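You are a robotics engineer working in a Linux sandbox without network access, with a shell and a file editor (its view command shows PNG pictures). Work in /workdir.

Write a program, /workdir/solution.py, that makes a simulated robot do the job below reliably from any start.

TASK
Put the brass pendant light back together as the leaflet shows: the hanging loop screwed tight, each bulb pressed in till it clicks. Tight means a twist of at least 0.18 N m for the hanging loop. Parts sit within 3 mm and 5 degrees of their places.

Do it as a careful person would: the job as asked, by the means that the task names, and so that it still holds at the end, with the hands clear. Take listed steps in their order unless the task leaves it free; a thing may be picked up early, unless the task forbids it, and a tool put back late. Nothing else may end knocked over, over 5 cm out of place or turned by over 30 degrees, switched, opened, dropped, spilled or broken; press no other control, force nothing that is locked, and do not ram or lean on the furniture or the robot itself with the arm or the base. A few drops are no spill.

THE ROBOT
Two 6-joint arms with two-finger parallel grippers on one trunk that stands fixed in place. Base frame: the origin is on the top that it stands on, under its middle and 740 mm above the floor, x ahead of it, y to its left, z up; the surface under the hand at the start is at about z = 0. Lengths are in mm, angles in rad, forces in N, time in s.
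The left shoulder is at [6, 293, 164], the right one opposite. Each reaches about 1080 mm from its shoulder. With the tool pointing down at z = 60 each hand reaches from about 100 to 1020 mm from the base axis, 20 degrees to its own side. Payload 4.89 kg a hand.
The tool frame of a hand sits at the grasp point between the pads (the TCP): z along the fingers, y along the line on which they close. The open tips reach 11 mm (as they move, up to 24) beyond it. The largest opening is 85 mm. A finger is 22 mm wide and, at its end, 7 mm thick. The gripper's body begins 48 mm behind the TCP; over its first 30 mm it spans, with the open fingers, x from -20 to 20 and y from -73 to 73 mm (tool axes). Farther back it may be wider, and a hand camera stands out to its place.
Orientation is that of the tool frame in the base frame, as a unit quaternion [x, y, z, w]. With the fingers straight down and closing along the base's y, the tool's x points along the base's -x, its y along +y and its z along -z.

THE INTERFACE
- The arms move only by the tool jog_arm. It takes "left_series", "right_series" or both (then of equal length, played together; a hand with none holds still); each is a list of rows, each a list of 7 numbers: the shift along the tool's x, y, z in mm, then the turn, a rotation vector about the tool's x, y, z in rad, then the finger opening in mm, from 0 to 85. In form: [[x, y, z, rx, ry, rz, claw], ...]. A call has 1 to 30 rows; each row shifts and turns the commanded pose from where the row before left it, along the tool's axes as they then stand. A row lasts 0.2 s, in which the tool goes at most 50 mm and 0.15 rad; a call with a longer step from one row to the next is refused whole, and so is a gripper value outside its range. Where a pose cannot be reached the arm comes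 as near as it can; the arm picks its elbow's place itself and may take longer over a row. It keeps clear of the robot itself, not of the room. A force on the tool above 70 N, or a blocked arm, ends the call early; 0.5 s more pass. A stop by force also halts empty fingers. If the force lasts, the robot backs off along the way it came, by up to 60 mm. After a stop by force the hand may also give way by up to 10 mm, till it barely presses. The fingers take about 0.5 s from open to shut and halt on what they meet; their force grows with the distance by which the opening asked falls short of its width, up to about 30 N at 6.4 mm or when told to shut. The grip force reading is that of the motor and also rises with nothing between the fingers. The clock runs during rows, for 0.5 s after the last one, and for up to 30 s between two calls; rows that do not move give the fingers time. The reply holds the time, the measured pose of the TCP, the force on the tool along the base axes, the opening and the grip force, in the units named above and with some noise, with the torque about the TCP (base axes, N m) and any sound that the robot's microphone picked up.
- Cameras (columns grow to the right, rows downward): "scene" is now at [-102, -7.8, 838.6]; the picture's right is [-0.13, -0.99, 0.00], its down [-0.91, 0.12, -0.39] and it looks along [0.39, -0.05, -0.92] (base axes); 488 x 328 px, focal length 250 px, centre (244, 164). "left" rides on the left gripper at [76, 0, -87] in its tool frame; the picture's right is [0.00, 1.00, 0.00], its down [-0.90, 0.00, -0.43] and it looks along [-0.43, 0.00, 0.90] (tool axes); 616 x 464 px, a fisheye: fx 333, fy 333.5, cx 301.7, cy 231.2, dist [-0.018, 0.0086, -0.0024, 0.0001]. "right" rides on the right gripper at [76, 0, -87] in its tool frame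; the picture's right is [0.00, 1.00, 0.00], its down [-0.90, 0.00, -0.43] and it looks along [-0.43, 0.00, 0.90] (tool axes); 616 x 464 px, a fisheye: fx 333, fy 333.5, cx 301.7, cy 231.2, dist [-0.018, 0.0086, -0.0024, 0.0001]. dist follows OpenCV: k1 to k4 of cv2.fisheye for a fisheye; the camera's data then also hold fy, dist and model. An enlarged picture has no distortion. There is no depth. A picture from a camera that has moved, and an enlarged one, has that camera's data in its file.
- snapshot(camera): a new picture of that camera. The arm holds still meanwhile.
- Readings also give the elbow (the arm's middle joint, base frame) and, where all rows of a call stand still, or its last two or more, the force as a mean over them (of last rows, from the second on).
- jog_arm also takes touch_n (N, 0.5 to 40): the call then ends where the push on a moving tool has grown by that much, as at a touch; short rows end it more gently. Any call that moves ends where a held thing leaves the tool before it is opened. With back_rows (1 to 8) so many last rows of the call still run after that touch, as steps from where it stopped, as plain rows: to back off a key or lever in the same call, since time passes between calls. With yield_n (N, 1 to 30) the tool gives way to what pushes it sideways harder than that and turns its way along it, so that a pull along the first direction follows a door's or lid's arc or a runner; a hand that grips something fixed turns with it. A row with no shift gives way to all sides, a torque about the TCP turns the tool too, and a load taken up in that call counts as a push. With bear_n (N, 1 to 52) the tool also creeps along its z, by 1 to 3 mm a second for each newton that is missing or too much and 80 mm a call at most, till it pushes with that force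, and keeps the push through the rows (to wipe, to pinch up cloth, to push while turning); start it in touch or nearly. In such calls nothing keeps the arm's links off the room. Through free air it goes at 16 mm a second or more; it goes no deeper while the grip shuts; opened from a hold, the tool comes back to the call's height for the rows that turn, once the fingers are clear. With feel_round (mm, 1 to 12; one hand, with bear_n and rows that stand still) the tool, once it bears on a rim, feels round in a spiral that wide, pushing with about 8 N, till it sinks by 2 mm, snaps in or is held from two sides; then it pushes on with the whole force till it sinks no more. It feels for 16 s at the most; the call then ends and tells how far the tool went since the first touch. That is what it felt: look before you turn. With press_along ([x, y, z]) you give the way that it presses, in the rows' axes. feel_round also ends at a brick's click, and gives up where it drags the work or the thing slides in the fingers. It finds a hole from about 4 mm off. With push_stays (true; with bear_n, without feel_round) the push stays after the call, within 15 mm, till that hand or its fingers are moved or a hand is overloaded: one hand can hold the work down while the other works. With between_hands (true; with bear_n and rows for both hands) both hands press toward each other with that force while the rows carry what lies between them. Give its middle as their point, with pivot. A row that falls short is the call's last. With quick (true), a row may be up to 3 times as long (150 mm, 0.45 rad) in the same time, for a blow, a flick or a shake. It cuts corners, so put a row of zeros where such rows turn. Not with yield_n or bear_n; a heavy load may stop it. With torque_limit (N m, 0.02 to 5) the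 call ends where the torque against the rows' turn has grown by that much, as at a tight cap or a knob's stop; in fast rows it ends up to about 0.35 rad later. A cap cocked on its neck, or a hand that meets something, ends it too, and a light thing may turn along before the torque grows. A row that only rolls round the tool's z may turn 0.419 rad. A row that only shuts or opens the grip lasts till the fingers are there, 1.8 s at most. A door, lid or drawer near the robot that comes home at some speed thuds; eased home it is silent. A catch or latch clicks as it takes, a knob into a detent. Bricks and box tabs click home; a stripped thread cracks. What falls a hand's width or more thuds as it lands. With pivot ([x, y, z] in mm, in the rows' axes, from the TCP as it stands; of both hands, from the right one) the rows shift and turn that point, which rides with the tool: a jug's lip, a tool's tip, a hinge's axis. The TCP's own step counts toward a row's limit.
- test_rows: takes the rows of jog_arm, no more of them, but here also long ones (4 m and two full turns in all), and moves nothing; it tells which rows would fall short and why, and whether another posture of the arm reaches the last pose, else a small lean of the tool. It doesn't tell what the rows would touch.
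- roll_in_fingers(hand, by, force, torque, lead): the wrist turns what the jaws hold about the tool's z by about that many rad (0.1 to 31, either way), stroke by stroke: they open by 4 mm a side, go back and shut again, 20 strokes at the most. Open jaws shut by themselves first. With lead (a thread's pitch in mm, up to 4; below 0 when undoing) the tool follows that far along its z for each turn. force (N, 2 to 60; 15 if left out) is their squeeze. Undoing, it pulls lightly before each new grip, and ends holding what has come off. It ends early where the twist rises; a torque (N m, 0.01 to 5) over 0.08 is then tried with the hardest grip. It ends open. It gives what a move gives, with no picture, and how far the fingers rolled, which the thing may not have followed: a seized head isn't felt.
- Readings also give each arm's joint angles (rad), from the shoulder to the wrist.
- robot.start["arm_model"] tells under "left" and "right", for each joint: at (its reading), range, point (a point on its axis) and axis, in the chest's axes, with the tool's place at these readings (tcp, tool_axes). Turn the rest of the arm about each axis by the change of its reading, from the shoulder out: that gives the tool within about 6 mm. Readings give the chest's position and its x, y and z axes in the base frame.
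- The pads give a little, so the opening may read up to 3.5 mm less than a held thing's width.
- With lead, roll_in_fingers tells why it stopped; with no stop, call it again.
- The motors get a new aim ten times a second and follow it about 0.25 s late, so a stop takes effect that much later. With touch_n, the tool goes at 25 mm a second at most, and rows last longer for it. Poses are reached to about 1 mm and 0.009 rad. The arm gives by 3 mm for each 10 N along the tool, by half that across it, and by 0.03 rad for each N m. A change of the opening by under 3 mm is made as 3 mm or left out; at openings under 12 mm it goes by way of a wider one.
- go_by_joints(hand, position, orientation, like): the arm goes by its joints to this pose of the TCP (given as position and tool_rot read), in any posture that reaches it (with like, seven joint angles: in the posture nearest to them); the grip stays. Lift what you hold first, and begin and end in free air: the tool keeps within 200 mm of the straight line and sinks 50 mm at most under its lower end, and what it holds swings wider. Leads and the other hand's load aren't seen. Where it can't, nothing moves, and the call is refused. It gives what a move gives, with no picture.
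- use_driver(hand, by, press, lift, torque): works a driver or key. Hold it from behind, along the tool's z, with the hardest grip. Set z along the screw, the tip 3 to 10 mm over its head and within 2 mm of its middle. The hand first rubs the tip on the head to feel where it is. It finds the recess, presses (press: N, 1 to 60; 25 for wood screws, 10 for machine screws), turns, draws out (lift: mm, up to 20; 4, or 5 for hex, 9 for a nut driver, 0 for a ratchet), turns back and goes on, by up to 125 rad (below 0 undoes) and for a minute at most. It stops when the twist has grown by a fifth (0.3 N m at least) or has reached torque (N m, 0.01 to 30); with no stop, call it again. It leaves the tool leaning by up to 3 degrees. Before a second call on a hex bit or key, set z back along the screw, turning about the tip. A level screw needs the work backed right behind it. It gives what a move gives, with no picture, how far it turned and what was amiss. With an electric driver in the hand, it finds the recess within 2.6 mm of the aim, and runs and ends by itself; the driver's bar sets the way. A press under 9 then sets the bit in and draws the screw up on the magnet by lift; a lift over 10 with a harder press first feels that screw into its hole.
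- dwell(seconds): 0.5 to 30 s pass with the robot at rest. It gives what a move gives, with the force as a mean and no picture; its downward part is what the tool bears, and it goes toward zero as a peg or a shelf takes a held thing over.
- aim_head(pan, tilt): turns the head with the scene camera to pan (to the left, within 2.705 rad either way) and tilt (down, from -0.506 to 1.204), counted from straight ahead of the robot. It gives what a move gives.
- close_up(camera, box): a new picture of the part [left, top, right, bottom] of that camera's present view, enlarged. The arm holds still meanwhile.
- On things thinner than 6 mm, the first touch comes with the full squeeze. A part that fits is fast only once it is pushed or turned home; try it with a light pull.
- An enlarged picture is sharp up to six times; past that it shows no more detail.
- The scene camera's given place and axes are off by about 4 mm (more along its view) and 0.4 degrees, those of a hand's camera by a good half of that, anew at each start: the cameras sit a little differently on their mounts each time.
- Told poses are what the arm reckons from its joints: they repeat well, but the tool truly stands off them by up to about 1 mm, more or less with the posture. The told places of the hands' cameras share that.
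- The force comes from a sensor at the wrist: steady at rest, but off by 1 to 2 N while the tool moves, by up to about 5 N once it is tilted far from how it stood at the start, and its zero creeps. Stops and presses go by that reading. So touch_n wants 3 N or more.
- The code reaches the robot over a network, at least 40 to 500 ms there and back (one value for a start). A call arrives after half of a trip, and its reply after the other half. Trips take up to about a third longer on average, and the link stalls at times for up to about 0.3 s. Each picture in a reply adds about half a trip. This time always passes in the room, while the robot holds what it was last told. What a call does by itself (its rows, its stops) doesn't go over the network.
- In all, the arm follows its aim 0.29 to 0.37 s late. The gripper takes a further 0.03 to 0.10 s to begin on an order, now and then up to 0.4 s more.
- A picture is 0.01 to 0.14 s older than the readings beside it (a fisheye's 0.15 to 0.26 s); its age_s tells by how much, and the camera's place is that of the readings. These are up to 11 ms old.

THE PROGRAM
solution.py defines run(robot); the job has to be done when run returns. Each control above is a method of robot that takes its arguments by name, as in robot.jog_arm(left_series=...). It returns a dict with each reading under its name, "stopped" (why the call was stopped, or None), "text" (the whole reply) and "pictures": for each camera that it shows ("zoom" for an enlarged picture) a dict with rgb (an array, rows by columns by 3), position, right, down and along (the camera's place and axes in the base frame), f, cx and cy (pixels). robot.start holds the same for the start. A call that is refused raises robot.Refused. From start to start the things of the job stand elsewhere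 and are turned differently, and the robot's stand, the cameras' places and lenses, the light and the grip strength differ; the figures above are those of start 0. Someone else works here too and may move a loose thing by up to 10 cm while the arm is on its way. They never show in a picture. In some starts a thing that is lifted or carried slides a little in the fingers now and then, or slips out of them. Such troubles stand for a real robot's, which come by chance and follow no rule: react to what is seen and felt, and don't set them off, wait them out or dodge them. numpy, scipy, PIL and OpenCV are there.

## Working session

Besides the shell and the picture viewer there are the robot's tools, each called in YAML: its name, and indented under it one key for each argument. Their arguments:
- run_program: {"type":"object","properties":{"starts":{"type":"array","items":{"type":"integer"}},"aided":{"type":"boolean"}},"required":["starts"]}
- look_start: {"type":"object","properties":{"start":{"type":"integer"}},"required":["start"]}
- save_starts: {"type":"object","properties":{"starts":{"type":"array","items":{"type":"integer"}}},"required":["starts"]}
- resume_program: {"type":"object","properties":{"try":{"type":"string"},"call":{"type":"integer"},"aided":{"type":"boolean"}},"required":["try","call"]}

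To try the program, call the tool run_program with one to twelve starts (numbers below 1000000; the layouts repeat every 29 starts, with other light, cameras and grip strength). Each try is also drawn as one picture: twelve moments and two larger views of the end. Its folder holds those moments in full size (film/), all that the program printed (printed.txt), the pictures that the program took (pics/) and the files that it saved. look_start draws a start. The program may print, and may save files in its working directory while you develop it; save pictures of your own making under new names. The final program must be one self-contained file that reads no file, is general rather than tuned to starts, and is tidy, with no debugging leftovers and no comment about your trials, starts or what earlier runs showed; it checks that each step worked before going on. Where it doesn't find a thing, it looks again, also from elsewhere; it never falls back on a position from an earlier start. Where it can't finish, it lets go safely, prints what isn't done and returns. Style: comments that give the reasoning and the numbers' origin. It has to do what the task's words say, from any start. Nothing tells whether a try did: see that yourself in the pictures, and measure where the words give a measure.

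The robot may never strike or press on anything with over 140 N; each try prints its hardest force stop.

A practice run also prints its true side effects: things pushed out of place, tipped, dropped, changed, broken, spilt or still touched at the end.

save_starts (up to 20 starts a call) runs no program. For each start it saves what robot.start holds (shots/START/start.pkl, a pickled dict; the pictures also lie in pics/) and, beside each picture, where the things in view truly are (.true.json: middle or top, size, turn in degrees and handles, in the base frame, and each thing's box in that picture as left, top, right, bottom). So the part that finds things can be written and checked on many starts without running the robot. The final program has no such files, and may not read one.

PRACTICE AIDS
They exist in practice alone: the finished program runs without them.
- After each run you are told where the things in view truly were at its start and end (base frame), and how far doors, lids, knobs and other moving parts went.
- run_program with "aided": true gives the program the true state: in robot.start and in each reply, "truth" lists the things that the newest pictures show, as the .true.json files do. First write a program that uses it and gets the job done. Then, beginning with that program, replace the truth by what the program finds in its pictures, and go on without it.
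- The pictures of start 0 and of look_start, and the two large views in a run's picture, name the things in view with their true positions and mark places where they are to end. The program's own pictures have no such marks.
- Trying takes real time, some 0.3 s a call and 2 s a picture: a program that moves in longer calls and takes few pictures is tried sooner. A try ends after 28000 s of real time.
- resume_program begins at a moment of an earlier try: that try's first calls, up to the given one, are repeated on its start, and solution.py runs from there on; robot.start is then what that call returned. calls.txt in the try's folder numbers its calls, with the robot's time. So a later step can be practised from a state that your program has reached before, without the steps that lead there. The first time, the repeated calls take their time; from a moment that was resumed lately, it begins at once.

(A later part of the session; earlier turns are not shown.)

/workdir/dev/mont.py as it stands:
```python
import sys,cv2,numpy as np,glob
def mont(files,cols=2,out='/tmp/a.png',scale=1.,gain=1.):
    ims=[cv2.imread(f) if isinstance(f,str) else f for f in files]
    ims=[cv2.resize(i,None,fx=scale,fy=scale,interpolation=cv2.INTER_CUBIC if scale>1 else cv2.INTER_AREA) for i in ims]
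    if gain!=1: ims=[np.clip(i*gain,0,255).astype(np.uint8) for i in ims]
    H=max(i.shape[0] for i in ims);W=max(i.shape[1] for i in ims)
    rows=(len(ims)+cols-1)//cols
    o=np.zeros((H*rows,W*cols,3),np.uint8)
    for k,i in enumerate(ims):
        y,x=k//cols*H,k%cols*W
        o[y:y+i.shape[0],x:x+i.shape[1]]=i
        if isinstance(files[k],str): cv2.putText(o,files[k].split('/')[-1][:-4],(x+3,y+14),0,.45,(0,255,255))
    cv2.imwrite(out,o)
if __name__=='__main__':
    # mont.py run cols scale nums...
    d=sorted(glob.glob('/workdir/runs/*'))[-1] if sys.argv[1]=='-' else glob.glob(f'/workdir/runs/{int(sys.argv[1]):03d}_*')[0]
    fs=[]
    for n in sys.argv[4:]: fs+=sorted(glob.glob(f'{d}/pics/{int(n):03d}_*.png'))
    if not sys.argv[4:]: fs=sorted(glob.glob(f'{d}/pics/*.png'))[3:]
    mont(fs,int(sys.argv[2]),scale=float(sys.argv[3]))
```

```bash
cd /workdir; cat src/g_find.py; cat dev/lib.py; cat dev/spy.py
```

```text
# ----------------------------------------------------------------------------------------------
# Finding things: their shapes are matched to their colours, in several pictures at once
# ----------------------------------------------------------------------------------------------

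CELL = 4.0
TABLE_GRID = np.stack(np.meshgrid(np.arange(-220, 800, CELL), np.arange(-820, 820, CELL), [0.0], indexing="ij"), -1)[:, :, 0]


def tint_of(picture):
    """The picture's colours against those of the table close by, and where the table shows."""
    red, green, blue = cv2.split(np.log(cv2.GaussianBlur(picture.rgb, (0, 0), 0.8) + 6))
    tint = np.dstack([green, red - green, blue - green])
    small = cv2.resize(tint, None, fx=1 / 8, fy=1 / 8, interpolation=cv2.INTER_AREA)
    # The table's green is the commonest colour among those that light and cameras can make of it.
    greens = small[(abs(small[..., 1:] - (-0.11, -0.17)) < 0.115).all(-1)]
    if len(greens) < 20:
        raise Trouble("the table is not in the picture")
    table = np.median(greens, 0)
    for blur, tolerance in ((12, 0.07), (5, 0.045)):
        weight = (norm((small - table)[..., 1:]) < tolerance).astype(np.float32)[..., None]
        table = (cv2.GaussianBlur(small * weight, (0, 0), blur) + 0.01 * table) \
            / (cv2.GaussianBlur(weight, (0, 0), blur)[..., None] + 0.01)
    return tint - cv2.resize(table.astype(np.float32), tint.shape[1::-1], interpolation=cv2.INTER_LINEAR)


class View:
    """A picture sorted by colour. `free` marks where it shows the table, or unknown things on it."""

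    def __init__(self, picture, robot):
        self.picture, self.tint = picture, tint_of(picture)
        self.free, self.matches = np.ones(self.tint.shape[:2], np.uint8), {}
        self.cover_balls(robot)

    def layers(self, colour):
        """For each pixel: whether it is free and has this colour, and whether it is free."""
        if colour not in self.matches:
            self.matches[colour] = colour.match(self.tint)
        return np.dstack([self.matches[colour] * self.free, self.free.astype(np.float32)])

    def scale(self, point):
        """Pixels for each mm at this point."""
        return self.picture.focal[0] / norm(point - self.picture.position)

    def paint(self, wires, grow=0.0):
        """The pixels of a body, grown by so many mm."""
        mask = np.zeros_like(self.free)
        wires = wires[((wires - self.picture.position) @ self.picture.axes[:, 2] > 10).all(1)]
        if len(wires):
            pixels = np.clip(self.picture.project(wires), -9999, 9999)
            thickness = max(1, round((WIRE_GAP + 2 * grow) * self.scale(wires.mean((0, 1)))))
            cv2.polylines(mask, list(np.round(16 * pixels).astype(np.int32)), True, 1, thickness, cv2.LINE_8, 4)
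        return mask

    def cover(self, wires, grow=2.0):
        self.free[self.paint(wires, grow) > 0] = 0

    def cover_balls(self, balls):
        balls = balls[(balls[:, :3] - self.picture.position) @ self.picture.axes[:, 2] > 10]
        # The fisheye draws a ball up to a fifth wider near its edge.
        for pixel, radius in zip(self.picture.project(balls[:, :3]), 1.2 * balls[:, 3] * self.scale(balls[:, :3]) + 3):
            cv2.circle(self.free, np.clip(pixel, -9999, 9999).astype(int).tolist(), int(radius), 0, -1)

    def cover_floor(self, table):
        rows, columns = np.indices(np.array(self.free.shape) // 4) * 4 + 1.5
        rays = self.picture.rays(np.dstack([columns, rows]))
        places = self.picture.position[:2] - self.picture.position[2] * rays[..., :2] / np.minimum(rays[..., 2:], -1e-3)
        inside = ((places > table[0]) & (places < table[1])).all(-1).astype(np.uint8)
        self.free *= cv2.resize(inside, self.free.shape[::-1], interpolation=cv2.INTER_NEAREST)


def colour_map(views, colour, height, blur):
    """Over the table's grid: how much of what the views show at this height has the colour."""
    places = TABLE_GRID + height * UP
    total = sum(sample(view.layers(colour), view.picture.project(places)) for view in views)
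    total = cv2.GaussianBlur(total, (0, 0), blur / CELL)
    return total[..., 0] / (total[..., 1] + 0.3)


def patches_of(views, colour, height, blur, count):
    """The places on the table where most of a colour shows at this height, the strongest first."""
    share = colour_map(views, colour, height, blur)
    peaks = (share >= cv2.dilate(share, np.ones((5, 5), np.uint8))) & (share > 0.12)
    return TABLE_GRID[peaks][np.argsort(-share[peaks])[:count]]


def shape_scores(layers, wires, shifts):
    """For each shift of a body: the share of its pixels that have the colour, less that of a band round it.

    layers: pairs of a view and its layers for that colour. Also returns how much of the body is in
    sight, 1 being about 600 pixels; with too little the score is drawn toward 0.
    """
    middle, sums = wires.mean((0, 1)), np.zeros((2, len(shifts), 2))
    for view, layer in layers:
        centre, scale = view.picture.project(middle), view.scale(middle)
        if not view.picture.shows(centre, -25 * scale):
            continue
        body = view.paint(wires)
        inner, outer = (cv2.dilate(body, np.ones((2 * reach + 1,) * 2, np.uint8)) for reach in (1, int(2.5 + 3 * scale)))
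        moves = view.picture.project(middle + shifts) - centre
        for total, mask in zip(sums, (body, outer - inner)):
            if mask.any():
                pixels = cv2.findNonZero(mask)[:, 0]
                some = pixels[np.linspace(0, len(pixels) - 1, 150).astype(int)]
                total += sample(layer, some + moves[:, None]).mean(1) * np.sqrt(len(pixels)) / 25
    inside, outside = sums[..., 0] / (sums[..., 1] + 0.2)
    return inside - outside, sums[0, :, 1]


def square(reach, step):
    steps = np.arange(-reach, reach + step / 2, step)
    return np.array([(x, y, 0) for x in steps for y in steps])


def best_pose(views, colour, wires_at, place, yaws, reach):
    """Searches round `place` and over the yaws for a body's best match. Returns (score, place, yaw)."""
    layers = [(view, view.layers(colour)) for view in views]
    step, yaw_step = reach / 4, yaws[1] - yaws[0] if len(yaws) > 1 else 0
    while True:
        shifts = square(4 * step, step)
        scores = np.array([shape_scores(layers, wires_at(place, yaw), shifts)[0] for yaw in yaws])
        which, where = np.unravel_index(scores.argmax(), scores.shape)
        place, yaw = place + shifts[where], yaws[which]
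        if step < 1 or scores.max() < 0.15:
            return scores.max(), place, yaw
        step, yaw_step = step / 2.6, yaw_step / 2.6
        yaws = yaw + yaw_step * np.arange(-2, 3) if yaw_step else yaws


def find_table(views):
    """The table's lowest and highest x and y."""
    green = colour_map(views, GREEN, 0, 3) > 0.4
    rows, columns = (np.flatnonzero(green.sum(axis) > 40)[[0, -1]] for axis in (1, 0))
    return TABLE_GRID[rows, columns, :2]


def find_lamp(views):
    """The lamp, or None. Its arms repeat every third of a turn and its plate every quarter."""
    found = []
    for place in patches_of(views, BRASS_OR_WOOD, 30, 28, 2):
        _, place, yaw = best_pose(views, BRASS_OR_WOOD, lambda at, yaw: Lamp(at, yaw).wires(), place, np.arange(-6, 6) * np.pi / 18, 20)
        found += [best_pose(views, BRASS_OR_WOOD, lambda at, yaw: Lamp(at, yaw).wires(), place, [yaw + third * 2 * np.pi / 3], 3)
                  for third in range(3)]
    score, place, yaw = max(found, key=lambda pose: pose[0], default=(0, None, None))
    return Lamp(place, yaw) if score > 0.45 else None


def find_rack(views):
    """The wooden rack that the bulbs came from, or None."""
    score, place, yaw = max((best_pose(views, WOOD, lambda at, yaw: Box(at, yaw, RACK_HALF, RACK_TOP).wires(), place,
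                                       np.arange(-9, 9) * np.pi / 18, 40) for place in patches_of(views, WOOD, RACK_TOP, 22, 5)),
                            key=lambda pose: pose[0], default=(0, None, None))
    return Box(place, yaw, RACK_HALF, RACK_TOP) if score > 0.45 else None


def find_leaflet(views):
    """The leaflet, or None: a sheet that is white just inside its lower and side edges, and not outside."""
    slope, layers = unit(vec(LEAFLET_DEPTH, 0, LEAFLET_TOP)), [view.layers(WHITE) for view in views]

    def marks(inset):
        low = [max(inset, 0) * slope + vec(min(inset, 0), y, 0) for y in np.linspace(-190, 190, 16)]
        return low + [up * slope + vec(0, side * (LEAFLET_HALF - inset), 0) for side in (-1, 1) for up in range(20, 170, 20)]

    def score(edges, yaw, inset):
        points = edges[:, None, None] + np.array([marks(inset), marks(-inset)]) @ turn(yaw * UP).T
        total = sum(sample(layer, view.picture.project(points)).sum(2) for view, layer in zip(views, layers))
        return (total[..., 0] / (total[..., 1] + 10)) @ vec(1, -1)

    edges, yaws, inset = TABLE_GRID[90::6, ::6].reshape(-1, 3), np.arange(-3, 4) * 0.12, 20
    for _ in range(4):
        scores = np.array([score(edges, yaw, inset) for yaw in yaws])
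        which, where = np.unravel_index(scores.argmax(), scores.shape)
        edge, yaw = edges[where], yaws[which]
        edges, yaws, inset = edge + square(1.5 * inset, inset / 3), yaw + (yaws - yaws[3]) / 2.5, max(inset / 2, 4)
    return Leaflet(edge, yaw) if scores.max() > 0.3 else None


def match_part(views, kind, place, rise, yaws, reach):
    """The best match of a part that rests in this way near `place`: (score, part)."""
    if abs(rise) > 1 and kind is not LOOP:
        yaws = [0.0]
    score, place, yaw = best_pose(views, kind.colour, lambda at, yaw: kind.resting(at, rise, yaw).wires(), place, yaws, reach)
    return score, kind.resting(place, rise, yaw)


def score_of(views, part):
    """A part's score where it is thought to be, and how much of it would be in sight there."""
    scores, sight = shape_scores([(view, view.layers(part.kind.colour)) for view in views], part.wires(), square(3, 1.5))
    return scores.max(), sight.min()


def find_parts(views, known, counts, any_rest):
    """Brings the list of loose parts up to date from these views; their pixels get covered.

    known:    the parts as last seen. They are kept unless their place is in sight and empty.
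    counts:   how many of each kind lie on the table
    any_rest: whether things may have fallen and rest in other ways than the usual one
    """
    seen, unseen = [], []

    def accept(part):
        seen.append(part)
        for view in views:
            view.cover(part.wires())

    # Tall things go first, as they hide others.
    for part in sorted(known, key=lambda part: -part.middle[2]):
        score, sight = score_of(views, part)
        if score > 0.42:
            accept(part)
        elif sight < 0.6 or score > 0.25:
            unseen.append(part)
            for view in views:
                view.cover(part.wires())
    for kinds in ((COLUMN,), (DISH,), (SHADE,), (SLEEVE,), (BULB,), (COLLAR, LOOP)):
        def wanted(kind):
            return counts[kind] - sum(part.kind is kind for part in seen)

        candidates = [match_part(views, kind, place, rise, np.arange(16) * np.pi / 8, 6 + 0.6 * kind.radius)
                      for kind in kinds if wanted(kind)
                      for rise in (kind.rests if any_rest else kind.rests[:1])
                      for place in patches_of(views, kind.colour, kind.resting(UP, rise).middle[2], kind.radius / 2, wanted(kind) + 3)]
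        for score, part in sorted(candidates, key=lambda pair: -pair[0]):
            if wanted(part.kind) and score > 0.42 and score_of(views, part)[0] > 0.42:
                # If none is missing, this can only be one from out of sight that was moved, by 10 cm at most.
                alike = sorted((other for other in unseen if other.kind is part.kind), key=lambda other: norm(other.middle - part.middle))
                if len(alike) == wanted(part.kind):
                    if norm(alike[0].middle - part.middle) > 115:
                        continue
                    unseen.remove(alike[0])
                accept(part)
    return seen + unseen
import glob, os, sys
os.environ["OMP_NUM_THREADS"]=os.environ["OPENBLAS_NUM_THREADS"]="1"
for _f in sorted(glob.glob('/workdir/src/[a-x]_*.py')): exec(compile(open(_f).read(),_f,'exec'),globals())
np.set_printoptions(precision=2, suppress=True, linewidth=170)
import pickle, json, time
from mont import mont
def loadpic(path):
    p=json.load(open(path+'.json')); p['rgb']=cv2.imread(path+'.png')[:,:,::-1].copy(); return Picture(p)
def rundir(n): return glob.glob(f'/workdir/runs/{n:03d}_*')[0]
def runpic(n,k): return loadpic(glob.glob(f'{rundir(n)}/pics/{k:03d}_*.png')[0][:-4])
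def startof(s): return pickle.load(open(f'/workdir/shots/{s}/start.pkl','rb'))
def mounted(pic,mount):
    "told camera pose -> calibrated"
    R=pic.axes@MOUNT_AXES.T; tcp=pic.position-R@MOUNT
    return pic.placed(tcp+R@mount[0],R@mount[1]),tcp,R
def draw(pic,outline,origin,axes,im=None,col=(0,0,255),gain=1.):
    if im is None: im=np.clip(pic.rgb[:,:,::-1]*gain,0,255).astype(np.uint8).copy()
    P,_=outline((pic.position-origin)@axes)
    for u,v in pic.project(origin+P@axes.T): cv2.circle(im,(int(u*16),int(v*16)),14,col,-1,cv2.LINE_AA,4)
    return im
def label(im,t):
    cv2.putText(im,t,(4,im.shape[0]-8),0,.7,(0,255,255),2); return im
def runpics(n,M):
    "calibrated pictures of an experiment run: {call: (picture, readings)}"
    log=pickle.load(open(rundir(n)+'/log.pkl','rb')); fs=[f for f in sorted(glob.glob(rundir(n)+'/pics/*.png')) if '/000_' not in f][-len(log):]; out={}
    for f,(h,r) in zip(fs,log):
        p=loadpic(f[:-4]); R=p.axes@MOUNT_AXES.T
        out[int(os.path.basename(f)[:3])]=(p.placed(np.array(r[h+'_position'])+R@M[h][0],R@M[h][1]),r)
    return out
def mounts(s):
    st=startof(s); return {h:find_mount(Picture(st['pictures'][h]),st[h+'_width']) for h in SIDE}
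def rect(pic,O,U,V,ur,vr,sc=3,grid=10,gain=1.,lab=2):
    us=np.arange(ur[0],ur[1],1/sc); vs=np.arange(vr[1],vr[0],-1/sc); uu,vv=np.meshgrid(us,vs)
    m=pic.project(np.array(O,float)+uu[...,None]*np.array(U,float)+vv[...,None]*np.array(V,float)).astype(np.float32)
    im=np.clip(cv2.remap(pic.rgb[:,:,::-1].copy(),m[...,0],m[...,1],cv2.INTER_CUBIC)*gain,0,255).astype(np.uint8); o=im.copy()
    for u in range(int(np.ceil(ur[0]/grid))*grid,int(ur[1]),grid):
        x=int(round((u-ur[0])*sc)); cv2.line(o,(x,0),(x,o.shape[0]),(0,255,255) if u%(grid*lab)==0 else (0,140,140))
    for v in range(int(np.ceil(vr[0]/grid))*grid,int(vr[1]),grid):
        y=int(round((vr[1]-v)*sc)); cv2.line(o,(0,y),(o.shape[1],y),(0,255,255) if v%(grid*lab)==0 else (0,140,140))
    o=cv2.addWeighted(o,.3,im,.7,0)
    for u in range(int(np.ceil(ur[0]/grid/lab))*grid*lab,int(ur[1]),grid*lab): cv2.putText(o,str(u),(int((u-ur[0])*sc)-8,12),0,.4,(0,255,0))
    for v in range(int(np.ceil(vr[0]/grid/lab))*grid*lab,int(vr[1]),grid*lab): cv2.putText(o,str(v),(0,int((vr[1]-v)*sc)+4),0,.4,(0,255,0))
    return o
def frame_of(held):
    level = unit(np.cross(vec(0, 1, 0), held.axis)); return np.stack([level, np.cross(held.axis, level), held.axis], 1)
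def drawheld(p,f,w,gain=1.3):
    F=frame_of(f); return draw(p,outline_of(f.kind.bodies,[Fingers(w,f.origin,F)]),f.origin,F,gain=gain)
KIND={k.name:k for k in LEAFLET_ORDER}
LAY=json.load(open('/workdir/layouts.json'))
def truth_parts(s):
    out=[]
    for t in (LAY[str(s%29)] if np.isscalar(s) else s):
        k=KIND.get(t['name'])
        if k is None: continue
        c=vec(*t['centre'])
        if k is BULB: ax=heading(np.radians(t['yaw']+180)); c[2]=9.55
        elif k is LOOP: ax=heading(np.radians(t['yaw']-90))*np.cos(.3)-UP*np.sin(.3); c[2]=9.3
        else: ax=UP; c[2]=k.height/2
        out.append(Part(k,c-ax*k.height/2,ax))
    return out
def truth_leaflet(s):
    t=[t for t in LAY[str(s%29)] if t['name']=='leaflet'][0]; yaw=np.radians(t['yaw']+90)
    return vec(*t['centre'][:2],0)-heading(yaw)*96.5,yaw
def surveys():
    for d in sorted(glob.glob('/workdir/runs/01[78]_*'),key=lambda d:int(d.split('start')[1])):
        s=int(d.split('start')[1]); st,log=pickle.load(open(d+'/survey.pkl','rb'))
        M={h:find_mount(Picture(st['pictures'][h]),85) for h in SIDE}; out=[]
        for h,r,data,_ in log:
            p=Picture(data); R=p.axes@MOUNT_AXES.T
            out.append((h,r,p.placed(np.array(r[h+'_position'])+R@M[h][0],R@M[h][1])))
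        yield s,out
LAMPS=json.load(open('/workdir/lamps.json'))
def truth_scene(s):
    c=vec(*LAMPS[str(s%29)]); sc=Scene(np.array([c+(-386,-604),c+(404,606)]),Lamp(c,0.),Leaflet(*truth_leaflet(s)),Box(vec(*(c+{27:(-54,-175),28:(-140,-222)}.get(s%29,(-70,-255))),0),0.,RACK_HALF,RACK_TOP)); sc.loose=truth_parts(s); return sc
def short(k): return k.name.split()[-1]
def scene_of(d):
    def P(t): p=Part(KIND[t[0]],t[1],t[2]); p.ready=t[3]; return p
    sc=Scene(np.array(d['table']),Lamp(*d['lamp']),d['leaflet'] and Leaflet(np.array(d['leaflet'][0]),d['leaflet'][1]),d['rack'] and Box(np.array(d['rack'][0]),d['rack'][1],RACK_HALF,RACK_TOP))
    sc.loose=[P(t) for t in d['loose']]; sc.fitted={(KIND[t[0]],g):P(t) for g,t in d['fitted']}; return sc
def state(run,call): return pickle.load(open(f'/workdir/runs/{run}/states.pkl','rb'))[call]
def heldpic(f):
    d=pickle.load(open(f,'rb')); pos,ax,fo,ce=d['cam']
    p=Picture(dict(rgb=cv2.imdecode(d['jpg'],1),position=pos,right=ax[:,0],down=ax[:,1],along=ax[:,2],f=fo[0],fy=fo[1],cx=ce[0],cy=ce[1]))
    h=Part(KIND[d['held'][0]],*d['held'][1:]); P,A=d['pose']; c=carried(h,P,A).middle
    t=min(d['truth'],key=lambda t:norm(vec(*t['centre'])-c)) if d['truth'] else None
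    d['true']=(vec(*t['centre'])-P)@A if t else None
    return p,h,d

# ---- development only ----
import time as _time, pickle as _pickle, traceback as _tb
np.set_printoptions(precision=1, suppress=True, linewidth=200)
_LOG=open('log.txt','w'); _S=dict(n=0,t=0,truth=[],job=None,states={},pics=[])
def _log(*a): print(f"{_S['n']:4d} {_S['t']:6.1f}",*a,file=_LOG,flush=True)
def _short(k): return k.name.split()[-1]
class _Spy:
    def __init__(s,robot): s.r=robot; s.start=robot.start; s.Refused=robot.Refused
    def __getattr__(s,name):
        def call(**k):
            _S['n']+=1
            try: r=getattr(s.r,name)(**k)
            except s.r.Refused as e: _log('REFUSED',name,e); raise
            _S['t']=r.get('time_s',_S['t'])
            if r.get('truth') and name in('snapshot','close_up'): _S['truth']=r['truth']
            extra=[l[:170] for l in r['text'].split('\n') if not re.match(r'(left|right)[_ ](?!hand)|time_s|chest|head |stopped in',l)]
            h=k.get('hand') or ('left' if 'left_series' in k else 'right')
            if name=='test_rows':
                if 'fall short' in r['text']: _log('   test_rows',r['text'][:300].replace('\n',' '))
            elif name in('jog_arm','roll_in_fingers') and (r['stopped'] or extra or len(k)>1):
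                _log('     ',name[:4],h[0],{a:b for a,b in k.items() if 'series' not in a and a not in('press_along','hand')},'at',np.array(r[h+'_position']),'F',np.array(r[h+'_contact_force']),'w',r[h+'_width'],'|',(r['stopped'] or '')[:90].replace('the force on the tool changed by as much as was asked','TOUCH'),extra)
            return r
        return call
def _true(part):
    c=[t for t in _S['truth'] if t['name']==part.kind.name]
    if not c: return ''
    t=min(c,key=lambda t:norm(vec(*t['centre'])-part.middle)); return f"true-est {vec(*t['centre'])-part.middle} tilt {t.get('tilt')} yaw {t.get('yaw')}"
def _overlay(name,picture,bodies,origin,axes):
    im=np.clip(picture.rgb[:,:,::-1],0,255).astype(np.uint8).copy()
    P,_=outline_of(bodies,spacing=2.5)((picture.position-origin)@axes)
    for u,v in np.clip(picture.project(origin+P@axes.T),-999,9999): cv2.circle(im,(int(u*16),int(v*16)),18,(0,0,255),-1,cv2.LINE_AA,4)
    cv2.putText(im,f"{_S['n']} {name}",(4,26),0,.9,(0,255,255),2); cv2.imwrite(f"o{_S['n']:04d}_{name.split()[0]}.jpg",im,[1,80])
def _wrapf(name,after):
    f=globals()[name]
    def g(*a,**k):
        r=f(*a,**k); after(r,*a,**k); return r
    globals()[name]=g
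def _a(r,pic,body,foot): _log('   peg',r[0],'moved',r[0]-foot,f'{r[1]:.2f}'); _overlay(f'peg {r[1]:.2f}',pic,[body],r[0],np.eye(3))
_wrapf('fit_peg',_a)
def _a(r,pic,part,hid,reach):
    _log('   rest',_short(part.kind),r[0].middle,'moved',r[0].middle-part.middle,f'yaw {np.degrees(r[0].yaw):.0f} ({np.degrees(r[0].yaw-part.yaw):.0f}) share {r[1]:.2f} reach {reach}',_true(r[0]))
    if reach!=5: _overlay(f'rest {r[1]:.2f}',pic,part.kind.bodies,r[0].origin,axes_about(r[0].axis))
_wrapf('fit_resting',_a)
def _a(r,pic,held,w,downs):
    j=_S['job']; pose=j.arms[j.grasp.hand].measured; _log('   held',_short(held.kind),'moved',r[0].origin-held.origin,f'lean {np.degrees(lean_of(r[0])):.1f} ({np.degrees(lean_of(r[0])-lean_of(held)):.1f}) share {r[1]:.2f}',_true(carried(r[0],*pose)))
    _pickle.dump(dict(jpg=cv2.imencode('.png',pic.rgb.astype(np.uint8))[1],cam=(pic.position,pic.axes,pic.focal,pic.centre),held=(held.kind.name,held.origin,held.axis),w=w,downs=downs,pose=pose,truth=[t for t in _S['truth'] if t['name']==held.kind.name]),open(f"h{_S['n']:04d}.pkl",'wb'))
    l=unit(np.cross(vec(0,1,0),r[0].axis)); _overlay(f'held {r[1]:.2f}',pic,held.kind.bodies,r[0].origin,np.stack([l,np.cross(r[0].axis,l),r[0].axis],1))
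_wrapf('fit_held',_a)
def _a(r,pic,part,bodies,hid): _log('   seat',_short(part.kind),f'{r[0]:.1f} share {r[1]:.2f}',_true(part)); _overlay(f'seat {r[0]:.1f} {r[1]:.2f}',pic,part.kind.bodies,part.origin+r[0]*UP,axes_about(part.axis))
_wrapf('fit_seated',_a)
def _dump(j):
    sc=j.scene; P=lambda p:(p.kind.name,p.origin.tolist(),p.axis.tolist(),p.ready)
    d=dict(table=sc.table.tolist(),lamp=(sc.lamp.centre.tolist(),float(sc.lamp.yaw)),leaflet=sc.leaflet and (sc.leaflet.edge.tolist(),float(np.arctan2(sc.leaflet.axes[1,0],sc.leaflet.axes[0,0]))),
        rack=sc.rack and (sc.rack.centre.tolist(),float(np.arctan2(sc.rack.axes[1,0],sc.rack.axes[0,0]))),loose=[P(p) for p in sc.loose],fitted=[(k[1],P(p)) for k,p in sc.fitted.items()],
        pegs=[(k,v.tolist()) for k,v in j.pegs.items()],mounts={h:(m[0].tolist(),m[1].tolist()) for h,m in j.mounts.items()},openings={h:a.opening for h,a in j.arms.items()},
        lenses={h:(l.focal.tolist(),l.centre.tolist(),list(l.dist)) for h,l in j.lenses.items()})
    _S['states'][_S['n']]=d; _pickle.dump(_S['states'],open('states.pkl','wb'))
def _load(j,d):
    K={k.name:k for k in LEAFLET_ORDER}
    def P(t): p=Part(K[t[0]],t[1],t[2]); p.ready=t[3]; return p
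    sc=j.scene=Scene(np.array(d['table']),Lamp(*d['lamp']),d['leaflet'] and Leaflet(np.array(d['leaflet'][0]),d['leaflet'][1]),d['rack'] and Box(np.array(d['rack'][0]),d['rack'][1],RACK_HALF,RACK_TOP))
    sc.loose=[P(t) for t in d['loose']]; sc.fitted={(K[t[0]],g):P(t) for g,t in d['fitted']}
    j.pegs={tuple(k):np.array(v) for k,v in d['pegs']}; j.mounts={h:tuple(map(np.array,m)) for h,m in d['mounts'].items()}
    for h,a in j.arms.items(): a.opening=d['openings'][h]
def _wrapm(cls,name,before=None,after=None):
    f=getattr(cls,name)
    def g(s,*a,**k):
        t=_time.process_time()
        if before: before(s,*a,**k)
        try: r=f(s,*a,**k)
        except Trouble as e:
            if not getattr(e,'told',0): _log('TROUBLE in',name,':',e); e.told=1
            raise
        if after: after(s,r,_time.process_time()-t,*a,**k)
        return r
    setattr(cls,name,g)
_wrapm(Job,'step',lambda s,k:(_log('STEP',_short(k)),_dump(s)))
_wrapm(Job,'recover',lambda s,k:_log('RECOVER'))
_wrapm(Job,'press_home',lambda s,k,p:_log('PRESS_HOME'))
_wrapm(Job,'put_down',lambda s:_log('  put_down'),lambda s,r,t:_log('  laid',s.scene.loose[-1].middle,f'rise {s.scene.loose[-1].rise:.2f}'))
_wrapm(Job,'lower',None,lambda s,r,t,seat:_log(f'  lowered to {s.foot()-seat}'))
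_wrapm(Job,'line_up',None,lambda s,r,t:_log(f'  lined up peg {r.peg} yaw {np.degrees(r.yaw):.0f} gap {r.gap:.1f} miss',(carried(s.held,*s.arms[s.grasp.hand].measured).origin-s.peg(s.grasp.hand,r.peg))[:2]))
_wrapm(Job,'reach',None,lambda s,r,t,g:_log(f"  gripped w {s.arms[g.hand].read('width')} ({g.width:.1f}) gap {g.gap:.1f}"))
_wrapm(Scene,'next_move',None,lambda s,r,t,k:_log(f"  plan {_short(r[0].part.kind)} at {r[0].part.middle} {r[0].hand} {'fit' if r[1] else 'SHIFT'} lean {np.degrees(lean_of(r[0].held)):.0f} tilt {np.degrees(np.arccos(min(1,-r[0].axes[2,2]))):.0f} w {r[0].width:.0f} gap {r[0].gap:.1f} merit {r[0].merit:.1f} ({t:.0f}s)"))
_wrapm(Observer,'survey',lambda s:_log('SURVEY'),lambda s,r,t:_log('  lamp',s.scene.lamp.centre,round(s.scene.lamp.yaw,3),'missing',[_short(k) for k in LEAFLET_ORDER if s.scene.missing(k)],'rack',s.scene.rack and s.scene.rack.centre,'leaflet',s.scene.leaflet and s.scene.leaflet.edge,f'({t:.0f}s)',[f'{_short(p.kind)}{p.middle[:2].round()}' for p in s.scene.loose]))
def _a(s,*a,**k): _S['before']=list(s.scene.loose)
def _b(s,r,t,*a,**k):
    if _S['before'] and set(_S['before'])!=set(s.scene.loose): _log('  CHANGE gone',[f'{_short(p.kind)}{p.middle.round()}' for p in _S['before'] if p not in s.scene.loose],'new',[f'{_short(p.kind)}{p.middle.round()} r{p.rise:.1f} {_true(p)}' for p in s.scene.loose if p not in _S['before']])
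_wrapm(Observer,'update',_a,_b)
_wrapm(Observer,'travel',None,lambda s,r,t,h,p,*a,**k:r or _log('   no travel',h,p))
_init=Job.__init__
def _newinit(s,robot):
    d=globals().get('STATE')
    if d: robot.start=dict(robot.start,pictures={h:dict(rgb=np.zeros((464,616,3)),position=[0,0,0],right=[1,0,0],down=[0,1,0],along=[0,0,1],f=l[0][0],fy=l[0][1],cx=l[1][0],cy=l[1][1],dist=l[2]) for h,l in d['lenses'].items()})
    _init(s,robot); _S['job']=s
    if d:
        _load(s,d); _S['n']=STATE_CALL
        def first(): s.survey=lambda *a:Job.survey(s,*a)
        s.survey=first; s.measure_pegs=lambda:None
Job.__init__=_newinit
_run=run
def run(robot):
    try: globals().get('experiment',_run)(_Spy(robot))
    except Exception: _log(_tb.format_exc()); raise
    _log('FINAL',[(t['name'].split()[-1],t['centre'],t.get('tilt')) for t in _S['truth'] if t['name'] in [k.name for k in LEAFLET_ORDER]]); _log('END',f'cpu {_time.process_time():.0f}')
```

```bash
cd /workdir/runs; cp -r /workdir/src /tmp/src_bak4; ls -d 02*; grep -h "test_rows" 021_*/log.txt | cut -c1-260 | sed 's/^ *[0-9]* *[0-9.]* *//' | sed 's/[0-9]\+/N/g' | sort | uniq -c | sort -rn | head -20; grep -h "  seat " 021_start{9,11,13,22,16,23}/log.txt | awk '{print $4,$5,$7}' | sort | awk '{a[$1]=a[$1]" "$2"/"$3} END{for(k in a) print k,a[k]}'
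```

```text
020_start0
020_start1
020_start2
020_start3
021_start10
021_start11
021_start13
021_start15
021_start16
021_start22
021_start23
021_start9
022_start11
023_start11
      2 test_rows left hand would fall short: row N, N, N, N, N, N, N, N, N, N, N, N, N, N, N, N, N, N, N, N, N (row N: the arm would meet the other arm; short by N.N mm and N.N rad; another posture of the arm reaches the last pose)
      1 test_rows left hand would fall short: row N, N, N, N, N, N, N, N, N, N, N, N, N, N, N, N, N, N, N, N, N, N, N, N, N, N, N, N, N (row N: the arm would meet the other arm; short by N.N mm and N.N rad; another posture of the a
      1 test_rows left hand would fall short: row N, N, N, N, N, N, N, N, N, N, N, N, N, N, N, N, N, N, N, N, N, N, N, N, N, N, N, N (row N: the arm would meet the other arm; short by N.N mm and N.N rad; another posture of the arm 
      1 test_rows left hand would fall short: row N, N, N, N, N, N, N, N, N, N, N, N, N, N, N, N, N, N, N, N, N, N, N (row N: the arm would meet the other arm; short by N.N mm and N.N rad; another posture of the arm reaches the last pose
      1 test_rows left hand would fall short: row N, N, N, N, N, N, N (row N: the arm would meet the other arm; short by N.N mm and N.N rad; another posture of the arm reaches the last pose)
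      1 test_rows left hand would fall short: row N, N, N, N, N (row N: the arm would meet the robot's body; short by N.N mm and N.N rad; no clear posture reaches the last pose from here; it does with the tool turned by [N.N, N.N, N.N] rad 
      1 test_rows left hand would fall short: row N, N, N, N (row N: the arm would meet the robot's body; short by N.N mm and N.N rad; no clear posture reaches the last pose from here)
      1 test_rows left hand would fall short: row N, N (row N: the arm would meet the robot's body; short by N.N mm and N.N rad; no clear posture reaches the last pose from here; it does with the tool turned by [N.N, N.N, N.N] rad about the base
      1 test_rows left hand would fall short: row N (row N: the arm would meet the robot's body; short by N.N mm and N.N rad; another posture of the arm reaches the last pose)
column  -0.1/0.71 -0.4/0.75 -0.4/0.76 0.5/0.77 0.9/0.68
dish  -0.0/0.60 -0.1/0.75 -0.2/0.67 -0.4/0.65 -0.5/0.76 -0.6/0.65 -4.1/0.33 0.3/0.72 0.5/0.67 0.6/0.57 0.8/0.42 0.9/0.46 1.0/0.44 1.1/0.54 1.2/0.43
loop  -0.1/0.35 -0.2/0.28 -0.3/0.33 -0.3/0.35 -0.7/0.29 -0.8/0.32 -1.3/0.33 -3.7/0.35 -6.0/0.22 0.1/0.29 3.0/0.29 3.5/0.18 5.8/0.18
bulb  -0.1/0.66 -0.1/0.67 -0.1/0.70 -0.1/0.71 -1.5/0.30 0.0/0.55 0.5/0.55 0.5/0.61 0.8/0.61 0.9/0.68 1.0/0.73 1.2/0.49
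sleeve  0.1/0.57 0.4/0.66 0.5/0.63 0.7/0.66 0.8/0.58 1.0/0.65 1.2/0.66 1.4/0.50 1.4/0.56 1.4/0.61 1.5/0.52 2.2/0.42
shade  -2.0/0.29 0.4/0.55 0.9/0.55 1.0/0.63 1.4/0.60 1.5/0.57 1.7/0.60 1.8/0.42 1.8/0.51 1.8/0.54 2.0/0.40 2.1/0.37
collar  -1.0/0.62 -1.3/0.58 0.2/0.72 0.4/0.73 2.2/0.42
```

```bash
cd /workdir/runs; grep -n "test_rows\|no travel\|plan \|TROUBLE" 021_start9/log.txt | cut -c1-330 | sed -n 1,70p | grep -A3 -B1 "test_rows" | head -60; cat ../dev/ed.py
```

```text
122: 236  605.9   plan sleeve at [ 35.5 308.7  22.3] left fit lean -45 tilt 45 w 24 gap 5.4 merit 16.1 (1s)
124: 241  610.9    test_rows left hand would fall short: row 24, 25 (row 24: the arm would meet the robot's body; short by 4.0 mm and 0.0 rad; no clear posture reaches the last pose from here; it does with the tool turned by [0.14, 0.122, 0.192] rad about the base axes)
125: 241  610.9    no travel left [  6.  279.2 140. ]
126: 241  610.9 TROUBLE in reach : the hand cannot get to the candle sleeve in this way
129: 241  610.9   plan sleeve at [ 35.4 308.7  22.3] left fit lean -60 tilt 60 w 24 gap 6.9 merit 17.2 (2s)
--
155: 281  701.5   plan sleeve at [ 35.4 308.7  22.3] left fit lean -60 tilt 60 w 24 gap 5.2 merit 14.2 (2s)
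157: 286  706.5    test_rows left hand would fall short: row 25, 26, 27, 28, 29 (row 25: the arm would meet the robot's body; short by 10.0 mm and 0.0 rad; no clear posture reaches the last pose from here; it does with the tool turned by [0.087, 0.087, 0.227] rad about the base axes)
158: 286  706.5    no travel left [ 26.8 300.2 140. ]
159: 286  706.5 TROUBLE in reach : the hand cannot get to the candle sleeve in this way
162: 286  706.5   plan sleeve at [ 35.3 308.7  22.3] left fit lean -60 tilt 60 w 24 gap 2.8 merit 13.1 (2s)
164: 291  712.9    test_rows left hand would fall short: row 14 (row 14: the arm would meet the robot's body; short by 6.0 mm and 0.07 rad; another posture of the arm reaches the last pose)
165: 291  712.9    no travel left [ 35.2 296.6 140. ]
166: 291  712.9 TROUBLE in reach : the hand cannot get to the candle sleeve in this way
169: 291  712.9   plan sleeve at [ 35.2 308.6  22.3] left fit lean -45 tilt 45 w 24 gap 2.1 merit 9.2 (3s)
172: 300  726.7    test_rows left hand would fall short: row 26, 27, 28, 29 (row 26: the arm would meet the robot's body; short by 8.0 mm and 0.0 rad; no clear posture reaches the last pose from here)
173: 300  726.7    no travel left [ -0.9 287.8 140. ]
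174: 300  726.7 TROUBLE in reach : the hand cannot get to the candle sleeve in this way
177: 300  726.7   plan sleeve at [ 35.1 308.7  22.3] left fit lean 45 tilt 45 w 24 gap 4.4 merit 8.9 (2s)
def sub(f,a,b):
    f='/workdir/'+f; s=open(f).read(); assert s.count(a)==1,(f,a,s.count(a)); open(f,'w').write(s.replace(a,b))
def between(f,a,b,new):
    f='/workdir/'+f; s=open(f).read(); assert s.count(a)==1,(f,a,s.count(a)); i=s.index(a); j=s.index(b,i) if b else len(s); open(f,'w').write(s[:i]+new+s[j:])
```

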